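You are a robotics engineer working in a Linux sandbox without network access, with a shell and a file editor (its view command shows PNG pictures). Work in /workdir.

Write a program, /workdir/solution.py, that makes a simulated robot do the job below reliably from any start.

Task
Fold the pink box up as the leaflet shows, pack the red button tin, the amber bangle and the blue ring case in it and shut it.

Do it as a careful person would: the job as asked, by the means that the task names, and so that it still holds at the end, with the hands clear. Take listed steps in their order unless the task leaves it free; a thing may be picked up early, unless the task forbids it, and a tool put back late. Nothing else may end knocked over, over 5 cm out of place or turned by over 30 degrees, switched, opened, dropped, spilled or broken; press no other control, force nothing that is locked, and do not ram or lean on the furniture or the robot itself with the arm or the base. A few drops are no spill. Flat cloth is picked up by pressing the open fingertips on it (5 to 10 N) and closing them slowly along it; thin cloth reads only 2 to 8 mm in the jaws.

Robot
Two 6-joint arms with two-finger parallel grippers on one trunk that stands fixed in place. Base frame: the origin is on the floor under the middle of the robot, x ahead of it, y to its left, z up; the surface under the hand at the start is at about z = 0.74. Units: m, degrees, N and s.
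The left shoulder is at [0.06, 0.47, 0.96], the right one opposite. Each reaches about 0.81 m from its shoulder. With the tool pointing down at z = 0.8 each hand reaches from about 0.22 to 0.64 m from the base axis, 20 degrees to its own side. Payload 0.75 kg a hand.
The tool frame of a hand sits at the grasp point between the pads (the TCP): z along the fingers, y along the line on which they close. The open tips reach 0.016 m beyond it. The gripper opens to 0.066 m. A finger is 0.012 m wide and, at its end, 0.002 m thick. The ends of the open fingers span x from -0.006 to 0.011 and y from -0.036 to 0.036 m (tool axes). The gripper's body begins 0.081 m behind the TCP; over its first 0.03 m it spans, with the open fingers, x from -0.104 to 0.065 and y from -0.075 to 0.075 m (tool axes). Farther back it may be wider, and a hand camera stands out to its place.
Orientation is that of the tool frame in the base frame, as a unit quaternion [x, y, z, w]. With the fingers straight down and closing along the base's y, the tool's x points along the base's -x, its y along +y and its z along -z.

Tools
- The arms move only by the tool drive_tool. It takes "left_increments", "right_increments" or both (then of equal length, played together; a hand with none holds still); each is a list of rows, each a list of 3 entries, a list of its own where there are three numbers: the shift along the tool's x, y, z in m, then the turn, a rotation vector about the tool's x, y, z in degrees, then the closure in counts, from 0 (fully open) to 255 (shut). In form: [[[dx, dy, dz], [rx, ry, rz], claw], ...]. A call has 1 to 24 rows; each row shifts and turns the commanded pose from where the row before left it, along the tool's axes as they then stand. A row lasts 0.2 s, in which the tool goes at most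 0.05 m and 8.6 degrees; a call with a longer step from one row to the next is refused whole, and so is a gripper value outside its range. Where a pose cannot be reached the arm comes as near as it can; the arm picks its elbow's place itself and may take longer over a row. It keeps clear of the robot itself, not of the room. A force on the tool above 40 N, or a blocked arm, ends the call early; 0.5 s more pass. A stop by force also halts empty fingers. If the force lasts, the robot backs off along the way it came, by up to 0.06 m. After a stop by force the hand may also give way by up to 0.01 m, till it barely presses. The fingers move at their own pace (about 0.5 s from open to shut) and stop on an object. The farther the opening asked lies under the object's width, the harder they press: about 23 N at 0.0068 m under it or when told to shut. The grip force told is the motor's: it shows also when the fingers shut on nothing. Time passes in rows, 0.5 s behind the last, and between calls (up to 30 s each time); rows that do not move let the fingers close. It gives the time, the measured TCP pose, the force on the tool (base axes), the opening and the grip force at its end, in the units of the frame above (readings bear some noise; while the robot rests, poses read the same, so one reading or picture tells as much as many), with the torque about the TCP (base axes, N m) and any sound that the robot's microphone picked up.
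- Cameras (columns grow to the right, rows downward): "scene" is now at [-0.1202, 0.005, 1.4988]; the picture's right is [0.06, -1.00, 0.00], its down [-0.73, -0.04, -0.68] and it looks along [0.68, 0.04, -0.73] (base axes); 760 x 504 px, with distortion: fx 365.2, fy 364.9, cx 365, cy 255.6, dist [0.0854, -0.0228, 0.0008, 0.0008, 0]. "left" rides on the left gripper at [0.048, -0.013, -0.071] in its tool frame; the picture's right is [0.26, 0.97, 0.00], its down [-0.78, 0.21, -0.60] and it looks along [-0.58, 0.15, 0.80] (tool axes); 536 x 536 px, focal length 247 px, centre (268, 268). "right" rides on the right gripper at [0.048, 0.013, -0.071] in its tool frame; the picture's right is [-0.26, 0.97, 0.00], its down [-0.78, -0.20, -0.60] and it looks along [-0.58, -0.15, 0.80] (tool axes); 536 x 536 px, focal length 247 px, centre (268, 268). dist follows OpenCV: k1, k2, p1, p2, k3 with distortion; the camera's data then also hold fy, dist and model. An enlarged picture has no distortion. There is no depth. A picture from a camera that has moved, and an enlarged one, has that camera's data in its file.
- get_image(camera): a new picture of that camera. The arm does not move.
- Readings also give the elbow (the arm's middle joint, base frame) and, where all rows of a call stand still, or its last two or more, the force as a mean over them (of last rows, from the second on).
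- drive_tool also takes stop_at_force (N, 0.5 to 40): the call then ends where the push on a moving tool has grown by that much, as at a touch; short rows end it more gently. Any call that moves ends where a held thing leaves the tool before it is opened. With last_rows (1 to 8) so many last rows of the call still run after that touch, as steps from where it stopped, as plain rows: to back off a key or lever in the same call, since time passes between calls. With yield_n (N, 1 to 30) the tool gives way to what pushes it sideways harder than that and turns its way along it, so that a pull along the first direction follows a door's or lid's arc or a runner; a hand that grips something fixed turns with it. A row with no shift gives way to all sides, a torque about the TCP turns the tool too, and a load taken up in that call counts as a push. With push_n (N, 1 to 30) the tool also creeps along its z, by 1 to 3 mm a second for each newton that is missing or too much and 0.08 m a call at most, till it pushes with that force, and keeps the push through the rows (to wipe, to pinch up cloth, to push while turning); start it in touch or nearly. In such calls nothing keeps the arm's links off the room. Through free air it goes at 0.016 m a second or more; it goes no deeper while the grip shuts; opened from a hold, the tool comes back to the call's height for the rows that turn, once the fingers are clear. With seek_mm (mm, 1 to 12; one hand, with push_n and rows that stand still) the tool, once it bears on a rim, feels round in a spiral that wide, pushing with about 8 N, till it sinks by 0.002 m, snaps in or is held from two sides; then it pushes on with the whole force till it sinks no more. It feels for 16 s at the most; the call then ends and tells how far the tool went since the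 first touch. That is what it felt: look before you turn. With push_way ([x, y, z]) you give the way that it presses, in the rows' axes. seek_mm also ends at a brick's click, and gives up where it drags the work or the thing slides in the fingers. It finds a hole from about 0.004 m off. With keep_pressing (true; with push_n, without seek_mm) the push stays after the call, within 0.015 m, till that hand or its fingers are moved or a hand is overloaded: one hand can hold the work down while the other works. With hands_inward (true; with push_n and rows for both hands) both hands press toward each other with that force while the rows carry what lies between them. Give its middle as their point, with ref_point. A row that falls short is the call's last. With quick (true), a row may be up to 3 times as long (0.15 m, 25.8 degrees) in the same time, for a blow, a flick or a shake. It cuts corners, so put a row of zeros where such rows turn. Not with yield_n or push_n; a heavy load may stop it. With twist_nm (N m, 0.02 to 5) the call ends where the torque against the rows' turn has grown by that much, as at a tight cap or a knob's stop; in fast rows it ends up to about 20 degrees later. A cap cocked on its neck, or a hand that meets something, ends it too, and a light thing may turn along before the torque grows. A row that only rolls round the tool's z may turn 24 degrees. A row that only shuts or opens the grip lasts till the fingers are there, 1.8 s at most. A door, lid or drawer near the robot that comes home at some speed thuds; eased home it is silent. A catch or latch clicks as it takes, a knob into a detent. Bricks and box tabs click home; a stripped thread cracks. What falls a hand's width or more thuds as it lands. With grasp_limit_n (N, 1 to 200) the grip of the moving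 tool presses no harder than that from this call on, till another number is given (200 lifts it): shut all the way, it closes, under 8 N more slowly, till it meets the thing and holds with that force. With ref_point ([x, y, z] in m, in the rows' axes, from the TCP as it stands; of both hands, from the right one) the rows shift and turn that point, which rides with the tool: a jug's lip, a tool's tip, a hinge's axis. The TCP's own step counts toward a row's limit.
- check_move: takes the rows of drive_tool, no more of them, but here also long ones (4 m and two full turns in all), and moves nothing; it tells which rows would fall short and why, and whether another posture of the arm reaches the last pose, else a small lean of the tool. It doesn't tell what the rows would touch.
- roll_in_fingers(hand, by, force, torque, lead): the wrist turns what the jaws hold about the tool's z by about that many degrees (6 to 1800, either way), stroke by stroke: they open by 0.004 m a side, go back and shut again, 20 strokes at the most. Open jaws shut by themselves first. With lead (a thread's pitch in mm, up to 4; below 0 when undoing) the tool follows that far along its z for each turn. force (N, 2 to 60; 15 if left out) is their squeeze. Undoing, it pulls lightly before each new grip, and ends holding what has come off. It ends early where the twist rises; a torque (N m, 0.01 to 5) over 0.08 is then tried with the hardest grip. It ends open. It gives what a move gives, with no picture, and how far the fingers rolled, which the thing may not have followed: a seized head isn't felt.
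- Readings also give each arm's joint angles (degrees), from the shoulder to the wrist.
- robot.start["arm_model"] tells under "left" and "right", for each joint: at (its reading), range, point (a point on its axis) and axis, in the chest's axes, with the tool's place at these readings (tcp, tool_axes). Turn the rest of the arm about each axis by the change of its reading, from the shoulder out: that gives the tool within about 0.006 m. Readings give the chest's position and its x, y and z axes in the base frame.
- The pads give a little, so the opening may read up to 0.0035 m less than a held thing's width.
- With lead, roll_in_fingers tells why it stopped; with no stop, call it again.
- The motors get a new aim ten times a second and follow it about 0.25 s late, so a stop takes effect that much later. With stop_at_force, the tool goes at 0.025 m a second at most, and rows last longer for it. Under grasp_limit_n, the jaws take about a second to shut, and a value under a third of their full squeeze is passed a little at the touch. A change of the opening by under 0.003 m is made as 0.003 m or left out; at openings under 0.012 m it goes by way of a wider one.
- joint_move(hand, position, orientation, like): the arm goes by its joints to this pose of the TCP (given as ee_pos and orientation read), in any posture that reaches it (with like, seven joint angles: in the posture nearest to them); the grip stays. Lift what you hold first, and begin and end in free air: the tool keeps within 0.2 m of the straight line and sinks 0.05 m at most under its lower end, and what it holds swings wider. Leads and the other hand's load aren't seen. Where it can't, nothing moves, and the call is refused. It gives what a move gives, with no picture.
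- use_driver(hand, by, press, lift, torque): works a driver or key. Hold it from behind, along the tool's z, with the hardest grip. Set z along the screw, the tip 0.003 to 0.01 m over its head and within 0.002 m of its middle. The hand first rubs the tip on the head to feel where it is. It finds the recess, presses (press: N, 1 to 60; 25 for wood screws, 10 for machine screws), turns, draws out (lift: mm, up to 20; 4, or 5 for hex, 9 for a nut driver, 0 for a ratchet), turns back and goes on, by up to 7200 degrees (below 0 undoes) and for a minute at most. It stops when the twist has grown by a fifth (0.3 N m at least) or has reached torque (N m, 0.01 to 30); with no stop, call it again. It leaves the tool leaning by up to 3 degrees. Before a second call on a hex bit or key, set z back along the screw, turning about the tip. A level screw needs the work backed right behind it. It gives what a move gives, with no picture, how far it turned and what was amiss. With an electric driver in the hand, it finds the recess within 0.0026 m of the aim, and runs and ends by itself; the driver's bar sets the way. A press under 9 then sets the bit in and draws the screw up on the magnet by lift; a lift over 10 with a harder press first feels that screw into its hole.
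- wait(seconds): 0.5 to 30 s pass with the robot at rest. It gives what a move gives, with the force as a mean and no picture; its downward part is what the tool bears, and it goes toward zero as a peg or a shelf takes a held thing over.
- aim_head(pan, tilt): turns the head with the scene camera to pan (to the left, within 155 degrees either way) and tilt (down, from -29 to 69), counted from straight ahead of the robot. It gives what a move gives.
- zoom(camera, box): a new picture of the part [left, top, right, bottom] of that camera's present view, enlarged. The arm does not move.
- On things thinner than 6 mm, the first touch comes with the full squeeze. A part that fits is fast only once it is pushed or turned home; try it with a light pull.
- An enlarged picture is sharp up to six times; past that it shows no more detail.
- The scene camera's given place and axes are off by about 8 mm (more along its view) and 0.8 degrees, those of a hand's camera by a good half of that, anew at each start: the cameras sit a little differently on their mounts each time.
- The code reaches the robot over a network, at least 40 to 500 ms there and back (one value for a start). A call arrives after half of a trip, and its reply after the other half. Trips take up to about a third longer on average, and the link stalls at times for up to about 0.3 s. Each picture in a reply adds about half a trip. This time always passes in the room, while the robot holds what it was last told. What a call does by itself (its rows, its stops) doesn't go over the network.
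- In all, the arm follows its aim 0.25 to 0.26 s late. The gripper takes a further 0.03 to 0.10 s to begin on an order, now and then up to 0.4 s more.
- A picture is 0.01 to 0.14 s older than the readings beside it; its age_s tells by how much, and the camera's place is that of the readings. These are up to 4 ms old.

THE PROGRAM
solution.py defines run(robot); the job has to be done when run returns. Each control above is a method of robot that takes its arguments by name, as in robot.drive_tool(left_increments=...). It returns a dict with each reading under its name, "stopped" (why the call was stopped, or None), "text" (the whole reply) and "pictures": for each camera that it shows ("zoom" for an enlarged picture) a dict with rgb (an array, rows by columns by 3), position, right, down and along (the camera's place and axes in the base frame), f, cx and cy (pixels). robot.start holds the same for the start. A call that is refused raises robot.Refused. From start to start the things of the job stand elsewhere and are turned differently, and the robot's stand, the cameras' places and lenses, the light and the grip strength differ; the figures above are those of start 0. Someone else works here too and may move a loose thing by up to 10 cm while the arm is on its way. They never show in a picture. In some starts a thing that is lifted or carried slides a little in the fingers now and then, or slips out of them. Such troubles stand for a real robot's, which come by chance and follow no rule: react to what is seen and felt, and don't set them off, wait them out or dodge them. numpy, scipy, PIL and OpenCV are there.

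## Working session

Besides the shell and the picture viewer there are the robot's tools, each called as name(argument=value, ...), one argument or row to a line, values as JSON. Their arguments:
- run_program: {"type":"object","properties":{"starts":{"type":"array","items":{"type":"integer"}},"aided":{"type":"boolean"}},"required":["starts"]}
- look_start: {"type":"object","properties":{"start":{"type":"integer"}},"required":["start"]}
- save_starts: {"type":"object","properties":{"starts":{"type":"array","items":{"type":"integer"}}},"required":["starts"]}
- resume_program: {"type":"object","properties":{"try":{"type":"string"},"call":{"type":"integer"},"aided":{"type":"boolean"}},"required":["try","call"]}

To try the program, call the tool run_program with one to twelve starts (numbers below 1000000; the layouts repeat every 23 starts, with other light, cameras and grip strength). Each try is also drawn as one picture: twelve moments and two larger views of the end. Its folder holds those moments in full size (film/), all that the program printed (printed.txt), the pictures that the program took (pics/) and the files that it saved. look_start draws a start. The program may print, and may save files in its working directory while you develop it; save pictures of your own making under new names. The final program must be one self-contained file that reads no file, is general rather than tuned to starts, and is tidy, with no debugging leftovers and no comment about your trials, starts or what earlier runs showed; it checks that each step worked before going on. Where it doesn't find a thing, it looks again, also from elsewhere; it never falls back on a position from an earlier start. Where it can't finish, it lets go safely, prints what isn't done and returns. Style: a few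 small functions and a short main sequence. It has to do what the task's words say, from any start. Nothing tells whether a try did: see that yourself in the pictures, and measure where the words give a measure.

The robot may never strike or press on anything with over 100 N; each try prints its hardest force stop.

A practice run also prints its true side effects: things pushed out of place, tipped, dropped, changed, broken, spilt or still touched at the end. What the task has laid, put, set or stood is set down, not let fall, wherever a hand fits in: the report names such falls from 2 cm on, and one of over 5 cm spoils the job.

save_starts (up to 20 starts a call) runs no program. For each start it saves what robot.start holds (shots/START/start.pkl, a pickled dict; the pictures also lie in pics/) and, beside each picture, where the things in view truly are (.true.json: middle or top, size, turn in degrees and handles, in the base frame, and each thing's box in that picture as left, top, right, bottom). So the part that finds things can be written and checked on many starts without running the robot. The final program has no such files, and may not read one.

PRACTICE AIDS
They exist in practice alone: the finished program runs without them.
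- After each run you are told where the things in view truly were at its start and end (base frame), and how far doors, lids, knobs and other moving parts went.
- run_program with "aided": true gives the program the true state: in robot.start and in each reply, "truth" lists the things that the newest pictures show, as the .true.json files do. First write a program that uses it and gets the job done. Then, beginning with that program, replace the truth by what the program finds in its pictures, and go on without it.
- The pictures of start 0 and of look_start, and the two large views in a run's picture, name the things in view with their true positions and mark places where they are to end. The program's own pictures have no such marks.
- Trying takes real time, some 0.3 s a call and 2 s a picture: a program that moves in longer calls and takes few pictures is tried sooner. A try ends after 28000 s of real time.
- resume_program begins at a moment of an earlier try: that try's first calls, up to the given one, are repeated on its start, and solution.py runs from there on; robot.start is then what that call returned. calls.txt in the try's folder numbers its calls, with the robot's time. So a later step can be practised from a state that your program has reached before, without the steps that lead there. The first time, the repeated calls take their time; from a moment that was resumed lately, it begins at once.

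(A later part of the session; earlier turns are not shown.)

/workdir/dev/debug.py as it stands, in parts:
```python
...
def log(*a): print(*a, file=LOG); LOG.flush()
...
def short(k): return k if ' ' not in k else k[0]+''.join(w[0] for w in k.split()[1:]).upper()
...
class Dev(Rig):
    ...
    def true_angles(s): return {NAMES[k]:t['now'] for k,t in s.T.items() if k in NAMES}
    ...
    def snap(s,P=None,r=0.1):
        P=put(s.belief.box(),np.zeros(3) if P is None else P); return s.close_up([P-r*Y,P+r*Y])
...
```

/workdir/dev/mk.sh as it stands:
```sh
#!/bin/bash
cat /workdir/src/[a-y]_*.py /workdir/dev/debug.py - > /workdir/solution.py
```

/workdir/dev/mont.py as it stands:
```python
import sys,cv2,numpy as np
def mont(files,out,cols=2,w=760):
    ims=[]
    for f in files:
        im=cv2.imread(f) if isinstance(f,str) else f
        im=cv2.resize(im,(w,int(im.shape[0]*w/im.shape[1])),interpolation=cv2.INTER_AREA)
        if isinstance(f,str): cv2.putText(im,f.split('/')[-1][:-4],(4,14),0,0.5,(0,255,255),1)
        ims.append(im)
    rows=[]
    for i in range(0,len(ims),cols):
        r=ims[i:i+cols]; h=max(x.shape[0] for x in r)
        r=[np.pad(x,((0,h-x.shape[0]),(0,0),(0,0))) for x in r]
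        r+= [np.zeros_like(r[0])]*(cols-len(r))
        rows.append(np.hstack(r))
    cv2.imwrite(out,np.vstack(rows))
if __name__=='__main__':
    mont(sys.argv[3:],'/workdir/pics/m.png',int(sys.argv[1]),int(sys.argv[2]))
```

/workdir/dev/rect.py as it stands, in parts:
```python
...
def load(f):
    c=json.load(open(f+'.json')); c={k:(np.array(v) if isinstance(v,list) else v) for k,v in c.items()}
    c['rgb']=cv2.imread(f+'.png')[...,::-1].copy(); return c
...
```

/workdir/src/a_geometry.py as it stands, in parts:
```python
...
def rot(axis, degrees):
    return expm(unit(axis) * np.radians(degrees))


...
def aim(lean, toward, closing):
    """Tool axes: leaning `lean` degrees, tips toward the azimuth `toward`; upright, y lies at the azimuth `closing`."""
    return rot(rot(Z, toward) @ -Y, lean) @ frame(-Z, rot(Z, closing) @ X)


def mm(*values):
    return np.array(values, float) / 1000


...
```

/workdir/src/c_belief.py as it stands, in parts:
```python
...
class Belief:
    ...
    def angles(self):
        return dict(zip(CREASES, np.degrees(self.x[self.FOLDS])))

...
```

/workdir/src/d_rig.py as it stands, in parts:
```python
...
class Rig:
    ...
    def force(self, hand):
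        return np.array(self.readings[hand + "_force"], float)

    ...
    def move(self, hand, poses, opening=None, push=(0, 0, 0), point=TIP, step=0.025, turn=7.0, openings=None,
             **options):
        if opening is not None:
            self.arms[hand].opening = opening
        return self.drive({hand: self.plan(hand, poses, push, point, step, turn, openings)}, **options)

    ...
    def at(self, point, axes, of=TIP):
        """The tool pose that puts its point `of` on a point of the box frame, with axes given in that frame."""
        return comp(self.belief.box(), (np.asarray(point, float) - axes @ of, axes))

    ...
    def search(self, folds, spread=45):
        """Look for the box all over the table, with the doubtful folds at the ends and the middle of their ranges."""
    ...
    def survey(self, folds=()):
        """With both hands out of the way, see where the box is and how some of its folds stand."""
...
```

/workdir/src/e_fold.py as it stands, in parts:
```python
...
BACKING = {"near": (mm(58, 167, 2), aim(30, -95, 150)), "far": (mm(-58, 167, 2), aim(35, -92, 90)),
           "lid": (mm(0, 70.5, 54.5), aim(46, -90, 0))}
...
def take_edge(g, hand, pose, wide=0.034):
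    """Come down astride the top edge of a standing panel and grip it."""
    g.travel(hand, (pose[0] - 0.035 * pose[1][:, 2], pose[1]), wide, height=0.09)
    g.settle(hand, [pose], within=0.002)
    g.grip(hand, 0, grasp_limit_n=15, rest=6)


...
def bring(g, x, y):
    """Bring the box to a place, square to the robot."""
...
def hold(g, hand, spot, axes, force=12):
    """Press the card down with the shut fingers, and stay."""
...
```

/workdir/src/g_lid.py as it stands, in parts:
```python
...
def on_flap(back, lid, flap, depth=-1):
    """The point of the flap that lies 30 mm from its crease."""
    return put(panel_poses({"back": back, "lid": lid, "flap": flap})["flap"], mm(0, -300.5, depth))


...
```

```bash
cd /workdir && grep -n -A22 "mark after 3" runs/112_start39/log.txt | cut -c1-150; echo; grep -A70 "mark after 7" runs/112_start58/log.txt | cut -c1-170; cat src/g_lid.py
```

```text
103:== mark after 3 the side walls call 283 t 691.7
104-284 measured 465 0.98 0.000 <nBE 3/-0> <nFE 4/-0> <near 84/83> at[ 409 -148    2]  box[-4 -1  1]-1 
105-285 measured 489 0.98 0.000  at[ 409 -148    2]  box[-4 -1  1]-1 
106-294 measured 489 0.98 0.000  at[ 391 -150    0]  box[-4  0  1]-1 
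107-297 hold    l [ 57.6 169.7  -0.1] F[-0.  0. 13.] op0/26  box[-4  0  1]-1 
108-300 gripped r [ -89.7 -108.6   36. ] F[1. 3. 1.] op2/17 near=89 box[-6  0  2]-1 
109-302 turned  r [-66.7 -42.   36.2] F[ 2.  2. -2.] op2/17 nBE=149 box[-4 -1  2]-1 
110-311 measured 452 0.98 0.000 <nBE 84/85> <nFE 94/-0> <near 86/84> at[ 392 -151    0] near=84 nBE=85 box[-5  0  1]-1 
111-312 measured 495 0.98 0.000 <fBE -9/-11> <fFE -8/-11> <far 87/87> at[ 392 -151    0]  box[-5  0  1]-1 
112-313 measured 511 0.98 0.000  at[ 392 -151    0]  box[-5  0  1]-1 
113-322 measured 404 0.96 0.000  at[ 332 -150    0]  box[-5  0  1]0 
114-324 hold    l [-59.5 169.8   0.2] F[-0.  2. 12.] op0/26  box[-5  0  1]0 
115-328 gripped r [  93.7 -108.6   33.8] F[-1.  0.  4.] op2/17 far=89 box[-4  0  2]0 
116-330 turned  r [ 71.3 -42.9  36.2] F[-2. -2.  1.] op2/18 fBE=151 box[-3  0  2]0 1
117-339 measured 404 0.95 0.000 <fBE 86/86> <fFE -7/-11> <far 88/88> at[ 333 -151    0] far=88 fBE=86 box[-5  1  1]-0 
118-341 hold    l [-57.9 169.9  -0.1] F[-2.  6. 16.] op0/26  box[-5  0  1]-0 
119-344 gripped r [ 92.1 108.8  32. ] F[-2. -2.  1.] op2/17 fFE=-7.5 far=89 box[-5  0  2]-0 
120-346 turned  r [69.1 40.8 33.1] F[-1. -2. -0.] op2/17 fFE=148 box[-2  1  2]1 
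121-355 measured 424 0.96 0.000 <fBE 86/86> <fFE 86/84> <far 88/88> at[ 337 -150    1] fFE=84 box[-5  0  2]-0 
122-== mark after 4 the ears call 355 t 899.3
123-356 measured 438 0.96 0.000 <front 0/-1> at[ 337 -150    1]  box[-5  0  2]-0 
124-361 tipped  r [88.8  1.1 54.9] F[ 1.  0. -2.] op2/17 far=83 box[-2  1 15]-1 7
125-367 fork    l [ 55.2 174.2   3.3] F[-2.  1.  2.] op40/0  box[-1  3 17]-1 7

== mark after 7 packing call 815 t 1995.3
816 measured 479 0.92 0.000 <lid -0/0> <back 0/-0> <flap 57/56> at[350  31   0]  box[3 0 1]-1 
817 measured 463 0.92 0.000  at[350  31   0]  box[3 0 1]-1 
828 measured 472 0.92 0.000  at[360 -38   0]  box[2 0 1]-0 
830 hold    l [ 0.9 72.1 55.2] F[-1.  2. 20.] op0/25  box[2 0 1]-0 
836 raised  r [   2.5 -172.7  194.8] F[-1. -2. -2.] op2/16 inner=84 top=96 lid=40 flap=47 box[ 3  3 10]-0 7
843 lid     r [   3.8 -115.6  144.4] F[-2. -1.  1.] op0/26 lid=66 flap=56 box[2 3 9]-1 6
844 lid     r [ 11.  -75.4 107.4] F[-1. -5.  4.] op66/0 back=32 fBE=130 lid=84 nW=97 fW=98 box[4 7 4]1 2
845 lid     r [ 10.4 -59.7 104.3] F[-1. -4.  2.] op66/0 back=39 fBE=143 lid=86 nW=105 fW=107 box[3 7 3]1 1
846 lid     r [  9.  -47.   98.6] F[-2. -5.  2.] op66/0 back=45 fBE=152 lid=88 nW=107 fW=110 box[3 8 2]1 
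847 lid     r [  9.  -40.   94.6] F[-4. -7.  8.] op66/0 back=49 fBE=163 lid=102 box[3 8 1]1 
848 lid     r [ 12.5 -36.8  92. ] F[ -8. -14.  14.] op66/0 fBE=170 lid=110 nW=102 fW=106 box[ 5 10  1]1 
848 TROUBLE the lid jams  box[ 5 10  1]1 
857 measured 144 0.85 0.127 <lid 24/57> <back 60/27> <flap 52/55> at[357 -37   0] back=27 nBE=98 fBE=97 lid=57 nW=91 fW=95 box[ 2 32  1]-1 
859 measured 127 0.86 0.156 <lid 14/57> <back 70/27> <flap 54/55> at[354 -45   0]  box[ 5 40  1]-1 
861 measured 254 0.87 0.008 <front 42/90> <top 35/96> <inner 74/84> <flap 50/55> <far 90/90> <fW 112/95> <fFE 108/90> <fBE 37/97> <near 97/90> <nW 83/91> <nFE 105/90> <nB
863 hold    l [-5.1 80.9 36.8] F[1. 0. 0.] op0/26 back=21 box[ 4 39  1]-1 
866 lid     r [   2.5 -114.6  145.3] F[-2. -1.  1.] op0/26  box[ 4 39  1]-1 
867 lid     r [  3.1 -70.  106.2] F[-2. -2.  1.] op66/0 back=27 lid=73 box[ 4 39  1]-1 
868 lid     r [  3.4 -56.  103.8] F[-2. -1.  1.] op66/0 back=30 lid=80 box[ 4 39  1]-1 
869 lid     r [  3.7 -43.4 100. ] F[-0. -2.  2.] op66/0  box[ 4 52  1]-1 
870 lid     r [  2.8 -34.   94.9] F[-2. -2.  0.] op66/0  box[ 4 63  1]-1 
871 lid     r [  2.5 -28.5  88.4] F[-2. -3.  2.] op66/0  box[ 4 71  1]-1 
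874 measured 61 0.74 0.120 <lid 39/80> <flap 90/55> at[357 -38   1]  box[ 2 66  1]-2 
874 TROUBLE the lid has not come over  box[ 2 66  1]-2 
883 measured 248 0.87 0.009 <lid 12/57> <back 71/22> <flap 46/55> at[357 -11   0] back=22 lid=57 box[ 2 39  1]-1 
885 measured 258 0.87 0.008 <lid 14/57> <back 69/22> <flap 48/55> at[357 -10   0]  box[ 2 38  1]-1 
887 measured 284 0.86 0.007 <front 41/90> <top 46/96> <inner 70/84> <back 67/22> <lid 16/57> <flap 50/55> <far 91/90> <fW 114/95> <fFE 104/90> <fBE 0/97> <near 91/90> <nW
888 measured 250 0.86 0.009  at[357 -10   0]  box[ 2 38  1]-1 
890 measured 249 0.86 0.009  at[357 -10   0]  box[ 2 38  1]-1 
892 measured 285 0.87 0.007 <front 42/90> <top 18/96> <inner 93/84> <back 71/22> <lid 13/57> <flap 20/55> <far 91/90> <fW 118/95> <fFE 86/90> <fBE 2/97> <near 91/90> <nW 
900 measured 173 0.85 0.030  at[362 -52   1] inner=86 top=94 back=19 lid=54 box[ 2 40  1]-2 
902 measured 119 0.85 0.020  at[362 -55   2]  box[ 2 43  1]-3 
904 measured 277 0.86 0.013 <front 38/90> <top 26/94> <inner 91/86> <back 68/19> <lid 14/54> <flap 46/55> <far 91/90> <fW 119/95> <fFE 90/90> <fBE 0/96> <near 91/90> <nW 
   STOP 906 stopped in row 4 (left hand): the force on the tool passed its limit at 46 N (the readings are from after the 
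906 TROUBLE an arm met something  box[ 6 36  1]-1 
916 measured 232 0.86 0.016  at[366 -60   0]  box[ 2 41  1]-1 
918 measured 237 0.86 0.016  at[366 -60   0]  box[ 2 41  1]-1 
920 measured 322 0.87 0.008 <front 48/90> <top 10/94> <inner 103/86> <back 76/19> <lid 1/54> <flap 48/55> <far 91/90> <fW 123/95> <fFE 104/90> <near 91/90> <nW 23/91> <nF
930 measured 209 0.86 0.020  at[363 -55   0]  box[ 2 42  1]-0 
932 measured 215 0.86 0.020  at[363 -55   0]  box[ 2 42  1]-0 
934 measured 280 0.87 0.012 <front 40/90> <top 30/92> <inner 85/87> <back 68/18> <lid 12/52> <flap 46/55> <far 91/90> <fW 120/95> <fFE 96/90> <near 92/90> <nW 27/91> <nFE
944 measured 211 0.86 0.020  at[362 -54   1]  box[ 3 43  1]-1 
946 measured 211 0.86 0.020  at[363 -54   1]  box[ 2 43  1]-1 
948 measured 276 0.86 0.010 <front 37/90> <top 20/91> <inner 99/88> <back 73/18> <lid 4/52> <flap 52/55> <far 91/90> <fW 119/95> <fFE 96/90> <near 92/90> <nW 25/91> <nFE 
958 measured 253 0.86 0.013  at[358 -55   0]  box[ 2 43  1]-1 
960 measured 249 0.86 0.014  at[358 -55   0]  box[ 2 43  1]-1 
962 measured 269 0.87 0.011 <front 36/90> <top 12/90> <inner 95/89> <back 74/18> <flap 48/55> <far 91/90> <fW 123/95> <fFE 48/90> <near 92/90> <nW 24/91> <nFE 93/90> <nBE
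   STOP 964 stopped in row 4 (left hand): the force on the tool passed its limit at 46 N (the readings are from after the 
964 TROUBLE an arm met something  box[ 7 36  1]-1 
974 measured 252 0.86 0.013  at[363 -62   0]  box[ 2 43  1]-1 
976 measured 253 0.86 0.013  at[363 -63   0]  box[ 2 44  1]-1 
978 measured 269 0.86 0.011 <front 38/90> <top 16/90> <inner 93/89> <back 73/18> <lid 4/51> <flap 52/55> <far 91/90> <fW 121/95> <fFE 48/90> <near 90/90> <nW 27/91> <nFE 
978 TROUBLE the box does not slide  box[ 2 43  1]-1 
979 measured 259 0.87 0.012 <lid 6/51> <back 72/18> <flap 50/55> at[363 -62   0]  box[ 2 43  1]-1 
981 measured 267 0.87 0.012 <lid -0/51> <back 77/18> <flap 52/55> at[363 -62   0]  box[ 2 43  1]-1 
983 measured 298 0.86 0.016 <front 42/90> <top 12/90> <inner 98/89> <back 77/18> <lid -2/51> <flap 32/55> <far 91/90> <fW 137/95> <fFE 92/90> <near 90/90> <nW 12/91> <nFE
Traceback (most recent call last):
  File "solution.py", line 1715, in run
    try: main(g)
         ~~~~^^^
  File "solution.py", line 1718, in main
    def main(g): steps(g)
                 ~~~~~^^^
  File "solution.py", line 1712, in steps
    STEPS[i][1](g); g.mark(f'after {i} {STEPS[i][0]}')
    ~~~~~~~~~~~^^^
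  File "solution.py", line 1440, in shut_box
    g.until(shut, close, "the lid does not stay shut")
    ~~~~~~~^^^^^^^^^^^^^^^^^^^^^^^^^^^^^^^^^^^^^^^^^^^
  File "solution.py", line 888, in until
# ---------------------------------------------------------------- the lid


def on_lid(back, lid, out):
    """The point on the outside of the lid that lies `out` mm from its crease, at these fold angles."""
    return put(panel_poses({"back": back, "lid": lid})["lid"], mm(0, -128.3 - out, -1))


def on_flap(back, lid, flap, depth=-1):
    """The point of the flap that lies 30 mm from its crease."""
    return put(panel_poses({"back": back, "lid": lid, "flap": flap})["flap"], mm(0, -300.5, depth))


def raise_lid(g, top=58):
    """Lift the lid by its flap, so that it stays off the table."""
    def pose(back):
        taut = rot(X, -back) @ mm(0, -min(back / 3, 3), 0)
        return g.at(on_flap(back, 0, flap, 0) + taut, rot(X, 90 - flap - 0.9 * back) @ aim(0, 0, 90))

    flap, start = g.belief.angles["flap"], g.belief.angles["back"]
    take_edge(g, "right", pose(start))
    g.move("right", [pose(back) for back in np.linspace(start, top, 9)], step=0.015, rest=2)
    g.say("raised", "right")
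    g.call("wait", seconds=5)
    g.move("right", [pose(back) for back in np.linspace(top, 25, 4)], step=0.015, rest=0)
    leave_edge(g, "right")


def pusher(g, point, lean, opening=0):
    return g.at(point, aim(lean, 90, 90), pad(1, opening))


def straddle(g, lid, gap=0):
    """The open right hand with one fingertip on the lid and the other `gap` mm behind the back wall's top."""
    slope = np.radians(90 - lid)
    lean = 90 - lid + np.degrees(np.arcsin((13 * np.cos(slope) - gap * np.sin(slope)) / 66))
    return g.at(mm(0, -76.7 - gap, 41.6), aim(lean, 90, 90), pad(-1))


def push_lid(g, *poses, **options):
    g.move("right", poses, step=0.012, turn=3, rest=2, **options)
    g.say("lid", "right", pad(1, g.opening("right")))
    if np.linalg.norm(g.force("right")) > 16:
        raise Trouble("the lid jams")


def swing_lid(g):
    """Get under the lid and push it up and over until its wings are in the box."""
    g.travel("right", pusher(g, mm(0, -310, 14), 42), 0, height=0.2)
    push_lid(g, *(pusher(g, on_lid(back, 0, out), lean) for back, out, lean in
                  ((5, 128, 42), (14, 124, 49), (26, 120, 55), (44, 114, 56), (62, 106, 55), (76, 96, 52))))
    push_lid(g, pusher(g, on_lid(84, 4, 70), 48, OPEN), pusher(g, on_lid(90, 10, 52), 47, OPEN), openings=[OPEN, OPEN])
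    for lid, out, lean in ((25, 54, 48), (38, 57, 46), (48, 58, 44)):
        push_lid(g, pusher(g, on_lid(90, lid, out), lean, OPEN))


def push_back(g):
    """Stand the back wall up under a lid that is bent already, so that the wings ride over the ears."""
    def pose(back, opening=0):
        return g.at(on_lid(back, 0, -6), aim(45, 90, 90), pad(-1, opening))

    g.travel("right", pusher(g, mm(0, -160, 25), 43), 0, height=0.2)
    for backs in ((40, 52, 64), (76,), (90,)):
        push_lid(g, *map(pose, backs))
    push_lid(g, pose(90, OPEN), openings=[OPEN])


def tuck_flap(g, flap=114):
    """The left fingertip bends the flap in and takes it behind the front wall while the lid comes down."""
    def tucker(lid, flap):
        return g.at(on_flap(90, lid, flap), aim(46, -90, 0))

    push_lid(g, straddle(g, 57, -1.5))
    g.belief.expect("back", 90, 1)
    g.belief.expect("lid", 56, 3)
    g.move("left", [g.tool("left")], rest=0)
    g.move("left", [g.at(mm(0, 110, 80), aim(46, -90, 0)), g.at(mm(0, 115, 135), aim(46, -90, 0))])
    if g.measure({"lid": (40, 76), "flap": (10, 90)}) > 0.09:
        raise Trouble("the lid has not come over")
    lid, rest = g.belief.angles["lid"], g.belief.angles["flap"]
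    g.move("left", [tucker(lid - 1, angle) for angle in np.linspace(rest - 20, flap, 6)], step=0.008, rest=2)
    g.say("tucked", "left")
    for goal in (77, 79, 81):
        lids = np.linspace(lid, goal, int(goal - lid) // 4 + 2)[1:]
        g.drive({"left": g.plan("left", [tucker(min(angle, 78), flap) for angle in lids]),
                 "right": g.plan("right", [straddle(g, angle) for angle in lids])}, rest=2)
        g.say("both", "left")
        g.belief.expect("flap", flap, 3)
        lid, place = goal, g.belief.place
        if g.measure({"lid": (54, 86)}) < 0.04 and g.belief.angles["lid"] > 72.5:
            g.belief.x[Belief.BOX] = place
            break
    g.shift("left", mm(0, 50, 25))
    push_lid(g, straddle(g, 84))
    push_lid(g, straddle(g, 92))
    g.call("wait", seconds=8)
    g.say("shut")
    g.shift("right", mm(0, -15, 30))
    g.shift("right", 0.13 * Z)
    for name, angle in (("back", 88), ("lid", 92), ("flap", 87)):
        g.belief.expect(name, angle, 1)


def shut_box(g):
    def close():
        bring(g, 0.36, -0.04)
        hold(g, "left", *BACKING["lid"], 16)
        if g.belief.angles["back"] < 14:
            raise_lid(g)
        (push_back if g.belief.angles["lid"] > 30 else swing_lid)(g)
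        tuck_flap(g)

    def shut():
        angles = g.survey({"lid": (0, 100), "back": (0, 92), "flap": (30, 95)})
        return angles["back"] + angles["lid"] > 174

    g.until(shut, close, "the lid does not stay shut")
```

```bash
cd /workdir && for d in runs/10[13]_* runs/112_*; do grep -A1 -B1 " raised " $d/log.txt | head -3 | sed 's/ op[0-9]*\/[0-9]*//; s/  */ /g' | awk -v d=${d#runs/} 'NR==1{printf "%s %s %s %s %s %s %s| ", d,$4,$5,$6,$7,$8,$9; next} NR==2{ $1="";$2="";$3=""; print}' ; done | cut -c1-190; python3 dev/mont.py 2 700 runs/112_start39/fit_311.jpg runs/112_start39/fit_284.jpg runs/112_start58/fit_857.jpg runs/112_start58/fit_883.jpg
```

```text
101_start31 [-0.7 72.2 54.9] F[-2. 1. 20.]|    [ 0.8 -173.1 198.1] F[-2. -3. -2.] lid=11 flap=39 box[-1 -3 3]-2 1
101_start32 [-2.2 72.1 53.3] F[-1. 3. 18.]|    [ 1.1 -169.4 193.6] F[-3. -3. -2.] lid=12 flap=48 box[ 2 -2 2]-0 1
101_start48 [-2.6 72. 54.6] F[-3. 3. 20.]|    [ -0. -168.4 195.1] F[-3. -4. -1.] flap=50 lid=11 box[-4 2 2]0 1
101_start49 [-1.8 75.6 52.1] F[-2. 2. 18.]|    [ 0.7 -173.6 200.1] F[-2. -2. -1.] flap=37 lid=12 box[ 1 -6 4]-1 2
101_start50 [ 0.3 72.3 54.9] F[ 0.|    [ 1.5 -171. 194.9] F[-3. -3. -0.] lid=12 flap=44 box[ 0 -1 2]-1 1
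101_start51 [-0.4 72.6 54.8] F[-2. 3. 20.]|    [ 0.2 -168.6 196.9] F[-3. -4. -2.] lid=12 flap=48 box[-3 0 3]0 2
101_start52 [ 0.1 72.4 54. ] F[-1.|    [ 1.1 -167.8 193.7] F[-1. -3. -1.] lid=12 flap=52 box[ 1 -5 2]-1 1
101_start53 [ 0.3 72.5 55. ] F[-2.|    [ -0.1 -164. 193.4] F[-3. -3. -1.] lid=11 flap=56 box[-5 -6 3]-1 1
103_start54 [-1.6 72.5 54.4] F[-1. 1. 17.]|    [ 2.1 -170.2 198.3] F[-1. -2. -1.] lid=11 flap=46 box[-1 -1 3]-2 1
103_start55 [-1.2 73.4 53.7] F[-2. 2. 20.]|    [ 0.3 -168.3 194.3] F[-2. -3. -2.] lid=11 flap=49 box[0 0 2]-0
103_start56 [-2.1 72.6 54.3] F[-3. 3. 20.]|    [ 2. -174.5 195.9] F[-3. -2. -2.] lid=11 flap=38 box[-3 -2 2]-1 1
103_start57 [-0.1 73.1 54.4] F[-1. 3. 21.]|    [ 0.1 -169.5 195.4] F[-3. -4. -2.] lid=11 flap=48 box[-5 -4 2]-1 1
103_start69 [-0.8 72.1 54.1] F[-1. 0. 18.]|    [ 0. -166.6 195.5] F[-3. -3. -0.] lid=13 flap=50 box[ 1 -1 3]-0 1
103_start70 [-1.7 73.5 53.9] F[-4. 4. 23.]|    [ 1.3 -167.6 194. ] F[-2. -3. -2.] lid=12 flap=52 box[ 0 -2 3]-2 1
103_start74 [ 0.1 71.1 54.7] F[-2. 2.|    [ 0. -174.6 196.4] F[-1. -2. -2.] lid=11 flap=40 box[-5 0 3]-1 1
103_start76 [-1.4 72.2 54.8] F[-3. 4. 21.]|    [ 0.6 -169.2 195.4] F[-4. -3. -1.] lid=11 flap=40 box[-5 -8 1]-0
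112_start35 [ 1.3 75. 54.3] F[-0. 1.|    [ 2.1 -174.1 197.7] F[-1. -3. -1.] lid=12 flap=41 box[2 0 3]-1 1
112_start36 [-1. 72.3 54.2] F[-2. 1. 19.]|    [ 2.2 -170.3 197.4] F[-2. -3. -1.] lid=11 flap=44 box[-1 0 3]-0 2
112_start37 [-2.3 73.4 54.3] F[-2. 1. 18.]|    [ 0.5 -169.8 196.9] F[-2. -2. -2.] lid=12 flap=46 box[-5 1 2]-1 1
112_start40 [-1.8 72.1 54.4] F[-3. 3. 20.]|    [ -0.3 -173.4 195.4] F[-3. -3. -2.] lid=13 flap=43 box[ 0 -2 2]-1
112_start58 [ 0.9 72.1 55.2] F[-1. 2.|    [ 2.5 -172.7 194.8] F[-1. -2. -2.] inner=84 top=96 lid=40 flap=47 box[ 3 3 10]-0 7
112_start62 [-0.3 73. 53.2] F[-2. 2. 20.]|    [ 1.1 -168.2 193.8] F[-3. -4. -1.] flap=55 lid=12 box[-4 1 2]-1 1
```

View /workdir/pics/m.png

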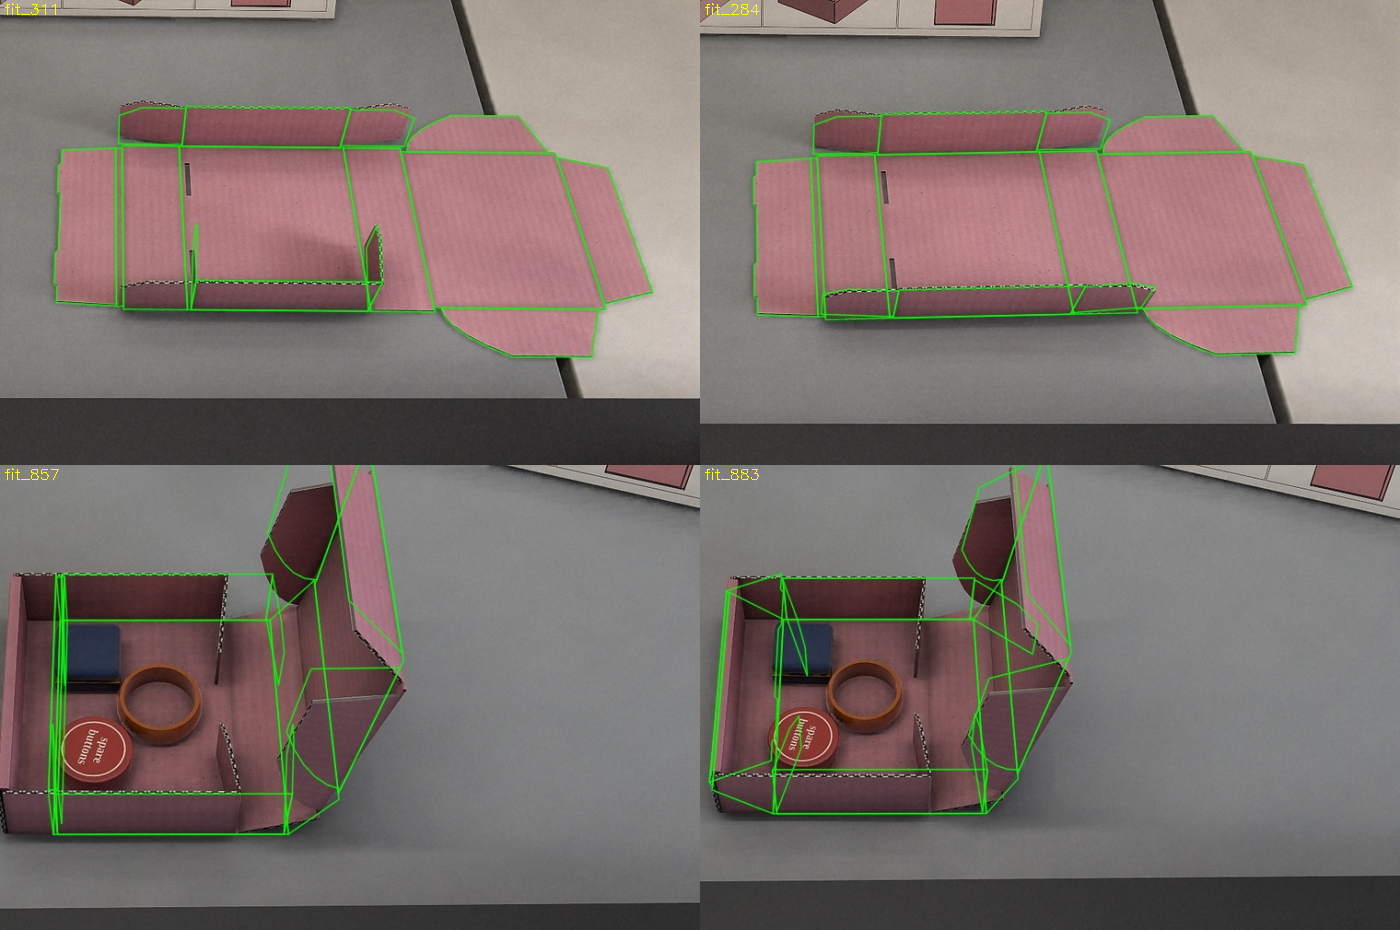

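```bash
cd /workdir && cat src/b_vision.py
```

```text
# ---------------------------------------------------------------- pictures


class Picture:
    """One camera picture, with how pink and how bright each pixel is."""

    def __init__(self, data):
        self.data = data
        self.pose = (np.array(data["position"], float),
                     frame(data["along"], np.array(data["down"], float)))
        self.rgb = cv2.GaussianBlur(data["rgb"].astype(np.float32), (0, 0), 0.9)
        r, g, b = cv2.split(self.rgb)
        self.light = (r + g + b) / 3
        self.pink = np.where((r > g) & (b > 0.8 * g), (r + b - 2 * g) / (self.light + 12), 0).astype(np.float32)

    def colours(self):
        """Hue, saturation and brightness, with the table's grey taken as white."""
        top, low = self.rgb.max(2), self.rgb.min(2)
        grey = (top - low < 0.2 * top) & (self.pink < 0.12) & (top > 0.5 * np.percentile(top, 90))
        return cv2.split(cv2.cvtColor(self.rgb / np.median(self.rgb[grey], 0), cv2.COLOR_RGB2HSV))

    def table_point(self, camera, pixel, height):
        c = self.data
        ray = camera[1] @ [(pixel[0] + 0.5 - c["cx"]) / c["f"], (pixel[1] + 0.5 - c["cy"]) / c["f"], 1]
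        return camera[0] + ray * (TABLE + height - camera[0][2]) / min(ray[2], -0.01)

    def project(self, camera, points):
        c, d = self.data, (points - camera[0]) @ camera[1]
        x, y = (d[..., i] / np.maximum(d[..., 2], 0.01) for i in (0, 1))
        if c.get("dist") is not None:
            k1, k2, p1, p2, k3 = c["dist"]
            r2 = np.minimum(x * x + y * y, 2.5)
            g = 1 + k1 * r2 + k2 * r2**2 + k3 * r2**3
            x, y = x * g + 2 * p1 * x * y + p2 * (r2 + 2 * x * x), y * g + p1 * (r2 + 2 * y * y) + 2 * p2 * x * y
        return np.stack([c["f"] * x + c["cx"] - 0.5, c.get("fy", c["f"]) * y + c["cy"] - 0.5], -1)

    def silhouette(self, camera, angles):
        mask = np.zeros(self.light.shape, np.uint8)
        for name, pose in panel_poses(angles).items():
            outline = put(pose, PANELS[name][3])
            if ((outline - camera[0]) @ camera[1][:, 2]).max() > 0.01:
                corners = np.clip(self.project(camera, outline), -8000, 8000)
                cv2.fillPoly(mask, [np.round(corners * 4).astype(np.int32)], 1, shift=2)
        return mask

    def levels(self, mask):
        """How pink the card and its surroundings are, and the light below which a pixel is the robot."""
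        card = (mask > 0) & (self.pink > 0.2)
        if card.sum() < 200:
            return 0.35, 0.0, 50.0
        light = np.median(self.light[card])
        rest = (mask == 0) & (self.light > 0.45 * light) & (self.pink < 0.2)
        return np.median(self.pink[card]), np.median(self.pink[rest]) if rest.any() else 0.0, 0.36 * light


def sample(image, pixels):
    p = pixels.astype(np.float32).reshape(len(pixels), -1, 2)
    return cv2.remap(image, p[..., 0], p[..., 1], cv2.INTER_LINEAR).reshape(pixels.shape[:-1])


def card_edges(picture, camera, angles, reach):
    """For each panel: its rim points on the silhouette, the card's edge seen next to them and the normals."""
    mask = picture.silhouette(camera, angles)
    card, rest, dark = picture.levels(mask)
    level, steps, found = (card + rest) / 2, np.arange(-reach - 5.0, reach + 6), {}
    for name, pose in panel_poses(angles).items():
        points, ways = RIMS[name]
        face = np.sign((camera[0] - put(pose, points[0])) @ pose[1][:, 2])
        points = points + 0.0009 * face * Z
        p = picture.project(camera, put(pose, points))
        d = picture.project(camera, put(pose, points + 1e-4 * ways)) - p
        n = face * np.stack([-d[:, 1], d[:, 0]], 1) / (np.linalg.norm(d, axis=1, keepdims=True) + 1e-12)
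        ok = (p > 3).all(1) & (p < np.array(mask.shape[::-1]) - 4).all(1)
        ok &= (put(pose, points) - camera[0]) @ camera[1][:, 2] > 0.02
        ok &= ~sample(mask, p[:, None] + np.array([3, 6, 10])[:, None] * n[:, None]).any(1)
        if not ok.any():
            continue
        points, p, n = points[ok], p[ok], n[ok]
        lines = p[:, None] + steps[:, None] * n[:, None]
        pink, light, i = sample(picture.pink, lines), sample(picture.light, lines), np.arange(5, len(steps) - 6)
        on = pink > level
        edge = on[:, i - 4] & on[:, i - 2] & on[:, i] & ~on[:, i + 1] & ~on[:, i + 3] & ~on[:, i + 5]
        edge &= (light[:, i - 3] > dark) & (light[:, i + 5] > dark) & (pink[:, i - 3] < card + 0.35)
        rows = np.flatnonzero(edge.any(1))
        if len(rows):
            j = i[np.where(edge[rows], abs(steps[i] + 0.5), 1e9).argmin(1)]
            shift = steps[j] + (pink[rows, j] - level) / (pink[rows, j] - pink[rows, j + 1])
            found[name] = points[rows], p[rows] + shift[:, None] * n[rows], n[rows]
    return found


def fit_card(picture, camera, angles, covariance, reaches):
    """Fit the camera's pose and the fold angles: their change, its covariance and how many points agree."""
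    prior, y = np.linalg.inv(covariance), np.zeros(len(covariance))

    def state(y):
        return nudge(camera, y), {name: angles[name] + np.degrees(a) for name, a in zip(CREASES, y[6:])}

    def misfit(y):
        at, folds = state(y)
        poses = panel_poses(folds)
        return np.concatenate([[]] + [((picture.project(at, put(poses[name], points)) - seen) * n).sum(1)
                                      for name, (points, seen, n) in found.items()])

    for reach in reaches:
        found, spread = card_edges(picture, *state(y), reach), max(0.5, reach / 4)
        e = misfit(y)
        J = np.stack([(misfit(y + d) - e) / 1e-5 for d in 1e-5 * np.eye(len(y))], 1)
        for _ in range(3):
            weight = 1 / (1 + (e / spread) ** 2) / (3 * spread) ** 2
            information = J.T @ (J * weight[:, None]) + prior
            y = y - np.linalg.solve(information, J.T @ (weight * e) + prior @ y)
            e = misfit(y)
    return y, np.linalg.inv(information), int((abs(e) < 1.5).sum())


CELL = 0.004
PLAN = np.stack(np.meshgrid(np.arange(0.1, 0.9, CELL), np.arange(-0.7, 0.7, CELL), [TABLE], indexing="ij"), -1)[:, :, 0]


def find_card(picture, camera, angles, place, spread):
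    """Search the table for the outline of the box, turned within `spread` degrees: its score and (x, y, yaw)."""
    evidence = np.where(picture.pink > 0.17, 1.0, np.where(picture.light > 0.55 * np.median(picture.light), -1, 0))
    seen, eye, near, found = sample(evidence, picture.project(camera, PLAN)), camera[0], place[:2], []
    for yaw in place[2] + np.radians(np.arange(-spread, spread, 3)):
        shape = np.zeros((171, 171))
        for name, pose in panel_poses(angles).items():
            rays = put(comp(standing([*near, yaw]), pose), PANELS[name][3]) - eye
            cells = (eye[:2] + rays[:, :2] * (TABLE - eye[2]) / rays[:, 2:] - near) / CELL + 85
            cv2.fillPoly(shape, [np.round(cells[:, ::-1]).astype(np.int32)], 1)
        score = cv2.filter2D(seen, -1, shape, borderType=cv2.BORDER_CONSTANT)
        found.append((score.max(), *PLAN[np.unravel_index(score.argmax(), score.shape)][:2], yaw))
    return max(found)


def find_folds(picture, camera, angles, choices):
    """Among some angles of some folds, those that best explain the card's outline and the cut edges seen on it."""
    card, rest, dark = picture.levels(picture.silhouette(camera, angles))
    scale = picture.data["f"] / np.linalg.norm(camera[0])
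    pink = np.clip((picture.pink - rest) / (card - rest), 0, 1).astype(np.float32)
    size = 2 * int(0.002 * scale) + 3
    filled = cv2.morphologyEx(pink, cv2.MORPH_CLOSE, np.ones((size, size)))
    robot = cv2.morphologyEx((picture.light < dark) * (pink < 0.9) * 1.0, cv2.MORPH_OPEN, np.ones((size, size)))
    area, lines = (2 * filled - 1) * (1 - robot), cv2.GaussianBlur(filled - pink, (0, 0), 0.0007 * scale)

    def score(choice):
        folds = {**angles, **choice}
        poses = panel_poses(folds)
        cuts = np.vstack([put(poses[panel], CUTS[panel]) for panel in CUTS])
        cuts = picture.project(camera, cuts[~hidden(camera[0], cuts, poses)])
        return area[picture.silhouette(camera, folds) > 0].sum() + 2e-5 * scale**2 * sample(lines, cuts).sum()

    return max((dict(zip(choices, values)) for values in product(*choices.values())), key=score)


def card_match(picture, camera, angles):
    """The share of the card that is seen where it should be, and the share of what is seen that strays beyond."""
    mask = picture.silhouette(camera, angles)
    card, rest, dark = picture.levels(mask)
    pink = (picture.pink > (card + rest) / 2) & (picture.light > dark)
    patches = cv2.connectedComponents(cv2.erode(pink.astype(np.uint8), np.ones((3, 3))))[1]
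    joined = np.isin(patches, patches[mask > 0]) & (patches > 0)
    strays = joined & (cv2.dilate(mask, np.ones((9, 9))) == 0)
    return (pink & (mask > 0)).sum() / max(mask.sum(), 1), strays.sum() / max(joined.sum(), 1)


def disc(size):
    return cv2.getStructuringElement(cv2.MORPH_ELLIPSE, (size | 1, size | 1))


def outlines(tinted, colour, thing, scale):
    """The convex outlines of the patches of a thing's hue, at several saturations and joined across several gaps."""
    fringe, found = int(thing.fringe * scale) | 1, {}
    for least in thing.colours:
        mask = cv2.medianBlur((tinted & (colour > least)).astype(np.uint8), 3)
        mask = cv2.morphologyEx(mask, cv2.MORPH_CLOSE, disc(fringe // 2)) & (tinted | (colour < 0.45))
        mask = cv2.morphologyEx(mask, cv2.MORPH_OPEN, disc(fringe))
        for gap in (scale * mm(5, 14, 26)).astype(int) | 1:
            patches = cv2.connectedComponents(cv2.dilate(mask, np.ones((gap, gap))))[1] * mask
            for patch in np.flatnonzero(np.bincount(patches.ravel())[1:] > 40) + 1:
                hull = cv2.convexHull(np.argwhere(patches.T == patch).astype(np.int32))[:, 0]
                found[hull.tobytes()] = hull
    return found.values()


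def contrast(colour, hull):
    """How much the saturation drops across an outline."""
    def along(size):
        return sample(colour, hull.mean(0) + size * (hull - hull.mean(0)))

    return np.median(np.maximum(along(0.93), along(0.75)) - along(1.13))


def find_thing(picture, camera, thing):
    """Where a thing stands, as (x, y, yaw, height), from the outline of its colour; None if no outline fits it."""
    def misfit(x):
        corners = picture.project(camera, put(standing(x), thing.corners) + x[3] * Z)
        return np.r_[((corners @ ways).max(0) + x[4] - seen) * pixel, x[3] / 3, x[4] * pixel / 2, x[2] / 1e5] * 1000

    hue, colour, light = picture.colours()
    tinted = ((hue - thing.hues[0]) % 360 < thing.hues[1] - thing.hues[0]) & (light > 0.22)
    scale = picture.data["f"] * abs(camera[1][2, 2]) / (camera[0][2] - TABLE)
    ways, fits = np.array([rot(Z, a)[:2, 0] for a in range(0, 360, 10)]).T, []
    for hull in outlines(tinted, colour, thing, scale):
        middle = picture.table_point(camera, hull.mean(0), 0.01)
        pixel, seen = (middle - camera[0]) @ camera[1][:, 2] / picture.data["f"], (hull @ ways).max(0)
        if (0.0008 < cv2.contourArea(hull) * pixel**2 < 0.006 and np.linalg.norm(middle - shoulder("left")) < 0.8
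                and contrast(colour, hull) > thing.contrast):
            fits += [least_squares(misfit, [*middle[:2], yaw, 0, 0], loss="soft_l1", x_scale=mm(1, 1, 50, 1, 1000))
                     for yaw in (0, 0.5, 1)[:3 if thing.square else 1]]
    best = min(fits, key=lambda fit: fit.cost, default=None)
    return best.x[:4] if best and best.cost < 70 else None


def finger_edges(picture, camera, reach):
    """The open fingers' outline in a hand camera: rows of two corners and a pixel seen between them."""
    rows, steps = [], np.arange(-reach - 3.0, reach + 4)
    for corners in (finger(1), finger(-1)):
        p = picture.project(camera, corners)
        hull = cv2.convexHull(p.astype(np.float32), returnPoints=False)[:, 0]
        for a, b in zip(hull, np.roll(hull, -1)):
            length = np.linalg.norm(p[b] - p[a])
            if min(a, b) > 3 or length < 8:
                continue
            d = (p[b] - p[a]) / length
            n = np.array([d[1], -d[0]]) * np.sign((p[a] - p.mean(0)) @ [d[1], -d[0]])
            starts = p[a] + np.arange(3, length - 2, 3)[:, None] * d
            for start, v in zip(starts, sample(picture.light, starts[:, None] + steps[:, None] * n)):
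                j = ((v[2:] - v[:-2]) / (v[2:] + v[:-2] + 20))[2:-2].argmax() + 3
                if v[j + 3] > 1.6 * v[j - 3] + 10:
                    at = np.interp((v[j - 3] + v[j + 3]) / 2, np.maximum.accumulate(v[j - 3:j + 4]), steps[j - 3:j + 4])
                    rows.append((*corners[a], *corners[b], *(start + at * n)))
    return np.array(rows).reshape(-1, 8)


def find_mount(picture, told):
    """Where a hand camera really sits on its tool, from the open fingers that it sees."""
    def misfit(x):
        a = picture.project(nudge(told, x), edges[:, :3])
        d, seen = picture.project(nudge(told, x), edges[:, 3:6]) - a, edges[:, 6:] - a
        e = (d[:, 0] * seen[:, 1] - d[:, 1] * seen[:, 0]) / np.linalg.norm(d, axis=1) / max(reach / 4, 0.5)
        return np.r_[np.sign(e) * np.sqrt(np.log1p(e**2)) / 2, x / mm(3, 3, 7, 4, 4, 4)]

    x = np.zeros(6)
    for reach in (30, 20, 12, 8, 5, 3):
        edges = finger_edges(picture, nudge(told, x), reach)
        x = least_squares(misfit, x, x_scale=0.001, max_nfev=8).x
    return nudge(told, x)
```

```bash
cd /workdir && cat > dev/ears.py <<'E'
import re,glob,sys,pickle
for d in sorted(sum([glob.glob(a) for a in sys.argv[1:]],[])):
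    L=open(d+'/log.txt').read()
    m=re.search(r'mark after 7 packing call (\d+)',L)
    if not m: continue
    st=pickle.load(open(f'{d}/state_{m[1]}.pkl','rb'))
    T=st['T']; a={k:T[k]['now'] for k in('right back ear','left back ear','right lid wing','left lid wing','right side','left side','wall top','lid flap') if k in T}
    print(d[5:],list(a.values()))
E
python3 dev/ears.py 'runs/10[13]_*' 'runs/112_*'; grep -e BE runs/112_start58/log.txt | head -14 | cut -c1-150; cat dev/refit.py
```

```text
101_start31 [84.7, 85.1, 89.6, 95.5, 89.1, 89.6, 87.1, 45.9]
101_start32 [85.2, 85.9, 90.1, 94.9, 90.1, 89.5, 86.5, 55.5]
101_start48 [85.0, 85.8, 89.7, 94.4, 89.5, 89.9, 90.2, 56.8]
101_start49 [86.0, 85.2, 90.5, 94.4, 89.3, 89.6, 90.2, 44.7]
101_start50 [85.2, 84.8, 87.0, 95.2, 89.3, 89.6, 86.0, 51.6]
101_start51 [85.3, 85.4, 90.7, 94.5, 89.5, 89.5, 91.4, 55.6]
101_start52 [86.5, 85.7, 89.4, 94.1, 89.2, 89.2, 86.6, 59.9]
101_start53 [84.7, 85.3, 88.8, 93.9, 89.3, 89.7, 88.7, 63.0]
103_start54 [85.2, 85.2, 90.0, 93.5, 89.3, 89.4, 88.8, 52.3]
103_start55 [85.3, 85.1, 90.8, 95.3, 89.6, 89.4, 87.1, 56.2]
103_start56 [84.0, 85.7, 89.5, 94.4, 89.1, 90.0, 87.4, 44.9]
103_start57 [85.5, 84.5, 90.5, 94.2, 90.1, 89.1, 85.5, 55.4]
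103_start69 [85.0, 85.4, 89.9, 93.6, 89.7, 89.4, 91.9, 56.0]
103_start70 [85.0, 85.1, 91.4, 93.8, 89.8, 89.2, 86.2, 59.5]
103_start74 [85.8, 85.8, 87.9, 94.1, 89.2, 89.2, 88.1, 46.1]
103_start76 [85.4, 84.4, 90.6, 88.9, 89.5, 89.1, 85.4, 48.2]
112_start35 [85.4, 86.0, 90.0, 92.8, 89.3, 89.7, 90.1, 46.8]
112_start36 [84.4, 85.6, 88.8, 94.9, 89.9, 89.9, 88.8, 52.3]
112_start37 [85.0, 85.4, 91.3, 95.0, 89.3, 89.8, 89.2, 53.6]
112_start40 [84.8, 85.0, 89.5, 95.1, 89.7, 89.4, 84.7, 49.8]
112_start58 [85.3, 85.0, 90.7, 94.9, 89.5, 89.4, 91.5, 55.8]
112_start62 [84.9, 86.1, 90.6, 96.0, 89.3, 89.3, 89.8, 61.3]
164 wiped x-0 r [ 72.3 -23.5  12.8] F[ 1. -1. 12.] op15/10 far=141 fBE=-10 fFE=-10 box[2 0 1]-0 
167 hold    l [-57.7 170.4   0.6] F[-1.  3. 17.] op0/24 far=146 fBE=-25 fFE=-25 box[2 0 1]-0 
176 measured 314 0.95 0.000 <far 87/87> at[ 344 -150   -1] far=87 fBE=-9 fFE=-9 box[ 1 -1  1]-0 
293 wiped x-7 r [-75.8 -24.6  10.3] F[-4. -4. 15.] op11/7 nFE=-4.8 near=138 nBE=-4.7 box[ 0 -1  1]-0 
302 hold    l [ 62.5 176.4   2. ] F[-6. 10. 13.] op0/26 nFE=-13 nBE=-13 box[ 6 -9  1]-2 
316 measured 410 0.98 0.000 <nBE -14/-13> <nFE -13/-13> <near 87/84> at[ 406 -158    0]  box[ 1 -1  1]-0 
337 turned  r [-67.6 -40.9  36. ] F[ 3.  3. -1.] op2/17 nBE=150 box[ 0 -1  1]-0 
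346 measured 408 0.98 0.000 <nBE 84/85> <nFE -13/-13> <near 86/85> at[ 391 -147    0] near=85 nBE=85 box[ 1 -1  1]-0 
364 measured 393 0.98 0.000 <nBE 84/85> <nFE 88/86> <near 88/85> at[ 391 -147    0] nFE=86 near=85 box[ 1 -1  1]-0 
365 measured 441 0.98 0.000 <fBE -3/-9> <fFE -5/-9> <far 86/87> at[ 391 -147    0]  box[ 1 -1  1]-0 
384 gripped r [  91.  -110.1   34.7] F[ 1. -1.  3.] op2/20 far=90 fBE=-7.2 box[1 0 1]-1 
386 turned  r [ 66.8 -40.8  35.5] F[-3. -2.  1.] op2/20 fBE=149 box[0 0 2]-1 
395 measured 363 0.95 0.000 <fBE 86/85> <fFE -5/-9> <far 87/88> at[ 333 -150    0] far=88 fBE=85 box[1 0 1]-1 
412 measured 361 0.95 0.000 <fBE 85/85> <fFE 92/85> <far 88/88> at[ 332 -151    0] far=88 fFE=85 box[ 1 -1  2]-1 
exec(open('/workdir/dev/env.py').read())
import pickle,time
for f in sys.argv[1:]:
    data,before,folds,truth=pickle.load(open(f,'rb'))
    if not folds: continue
    pic=Picture(dict(data,rgb=cv2.imdecode(data['rgb'],1)))
    g=Rig.__new__(Rig); g.belief=Belief(); g.belief.__dict__.update(before); g.close_up=lambda p:pic
    t=time.time(); ok=g.measure(folds)
    print(f[5:],ok,' '.join(f"<{short(k)} {g.belief.angles[k]:.0f}/{truth.get(k,-99):.0f}>" for k in folds),f'{time.time()-t:.1f}s')
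    cv2.imwrite('pics/refit.png',overlay(pic,g.belief.view('scene',pic),g.belief.angles))
```

```bash
cd /workdir && cp runs/112_start58/state_815.pkl dev/state.pkl && dev/mk.sh <<'E'
def main(g):
    g.survey({"lid": (0, 100), "back": (0, 92), "flap": (30, 95)})
    bring(g, 0.36, -0.04)
    hold(g, "left", *BACKING["lid"], 16)
    def pose(back):
        taut = rot(X, -back) @ mm(0, -min(back / 3, 3), 0)
        return g.at(on_flap(back, 0, flap, 0) + taut, rot(X, 90 - flap - 0.9 * back) @ aim(0, 0, 90))
    flap, start = g.belief.angles["flap"], g.belief.angles["back"]
    take_edge(g, "right", pose(start))
    for back in np.linspace(start, 58, 9):
        g.move("right", [pose(back)], step=0.015, rest=1)
        g.snap(mm(0,-80,20),0.09)
        g.last={}; T=g.true_angles(); log(f'{back:.0f}',{short(k):T.get(k) for k in ('back','lid','near back ear','far back ear','near','far','top')},g.T['pink box']['tilt'],g.force('right'))
E
```

```text
(no output)
```

resume_program(
  try="112_start58",
  call=815,
  aided=true,
)

```text
start 58: the program ran to its end; ended at 2067 s after 39 calls; force stops 0; side effects: flat box roll is still touched; flat box flap is still touched; picture: runs/113_start58/film.png
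truly, at the start (base frame, m): pink box middle [0.359, -0.215, 0.741], turned 161.0 degrees; red button tin middle [0.544, 0.006, 0.749], turned 41.0 degrees; pink box inside top [0.359, -0.217, 0.742], turned 161.0 degrees; amber bangle middle [0.341, 0.12, 0.749], turned -77.0 degrees; blue ring case middle [0.456, 0.04, 0.752], turned -95.0 degrees; pink box inner wall middle [0.41, -0.064, 0.741], turned to -0.0 degrees (shut 90.0, open 0.0); pink box right front ear middle [0.285, -0.083, 0.741], turned to -0.0 degrees (shut 90.0, open 0.0); pink box wall top middle [0.401, -0.091, 0.741], turned to -0.0 degrees (shut 90.0, open 0.0); pink box front wall middle [0.392, -0.119, 0.741], turned to -0.0 degrees (shut 90.0, open 0.0); small folded orange t-shirt middle [0.39, 0.335, 0.771], turned -89.0 degrees; pink box back wall middle [0.327, -0.312, 0.741], turned to -0.0 degrees (shut 90.0, open 0.0); small folded blue t-shirt middle [0.393, 0.339, 0.75], turned -91.0 degrees; pink box right side middle [0.252, -0.18, 0.741], turned to -0.0 degrees (shut 90.0, open 0.0); pink box left side middle [0.466, -0.251, 0.741], turned to -0.0 degrees (shut 90.0, open 0.0); pink box right back ear middle [0.22, -0.276, 0.741], turned to 0.0 degrees (shut 90.0, open 0.0); pink box left back ear middle [0.433, -0.347, 0.741], turned to 0.0 degrees (shut 90.0, open 0.0)
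truly, at the end (base frame, m): pink box middle [0.36, -0.039, 0.743], turned -180.0 degrees; red button tin middle [0.325, -0.024, 0.754], turned 163.0 degrees; pink box inside top [0.36, -0.041, 0.744], turned -180.0 degrees; amber bangle middle [0.366, -0.074, 0.754], turned -73.0 degrees; blue ring case middle [0.403, -0.017, 0.756], turned 179.0 degrees; pink box wall top middle [0.359, 0.035, 0.794], turned to 91.5 degrees (shut 90.0, open 0.0); pink box lid flap middle [0.361, -0.215, 0.927], turned to 49.9 degrees (shut 90.0, open 0.0); pink box front wall middle [0.359, 0.037, 0.768], turned to 89.6 degrees (shut 90.0, open 0.0); pink box inner wall middle [0.359, 0.031, 0.768], turned to 87.7 degrees (shut 90.0, open 0.0); pink box right front ear middle [0.302, 0.034, 0.768], turned to 89.6 degrees (shut 90.0, open 0.0); pink box left front ear middle [0.417, 0.035, 0.768], turned to 89.6 degrees (shut 90.0, open 0.0); pink box lid middle [0.361, -0.186, 0.845], turned to 12.6 degrees (shut 90.0, open 0.0); pink box right side middle [0.273, -0.039, 0.77], turned to 89.6 degrees (shut 90.0, open 0.0); pink box left side middle [0.446, -0.038, 0.77], turned to 89.4 degrees (shut 90.0, open 0.0); pink box left lid wing middle [0.441, -0.17, 0.858], turned to 94.9 degrees (shut 90.0, open 0.0); pink box right lid wing middle [0.278, -0.171, 0.858], turned to 90.7 degrees (shut 90.0, open 0.0)
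truly, parts that move: pink box inner wall turns from 90 (shut) to 0 (open) degrees: -0 at the start, -0 to 108.5 on the way, 87.7 at the end; pink box right front ear turns from 90 (shut) to 0 (open) degrees: -0 at the start, -13 to 150.8 on the way, 89.6 at the end; pink box wall top turns from 90 (shut) to 0 (open) degrees: -0 at the start, -0.2 to 100.3 on the way, 91.5 at the end; pink box front wall turns from 90 (shut) to 0 (open) degrees: -0 at the start, -2.4 to 90.6 on the way, 89.6 at the end; pink box back wall turns from 90 (shut) to 0 (open) degrees: -0 at the start, -2.2 to 0.8 on the way, -0 at the end; pink box right side turns from 90 (shut) to 0 (open) degrees: -0 at the start, -0 to 139.9 on the way, 89.6 at the end; pink box left side turns from 90 (shut) to 0 (open) degrees: -0 at the start, -0 to 146.4 on the way, 89.4 at the end; pink box right back ear turns from 90 (shut) to 0 (open) degrees: 0 at the start, -13 to 150.2 on the way, 85.3 at the end
```

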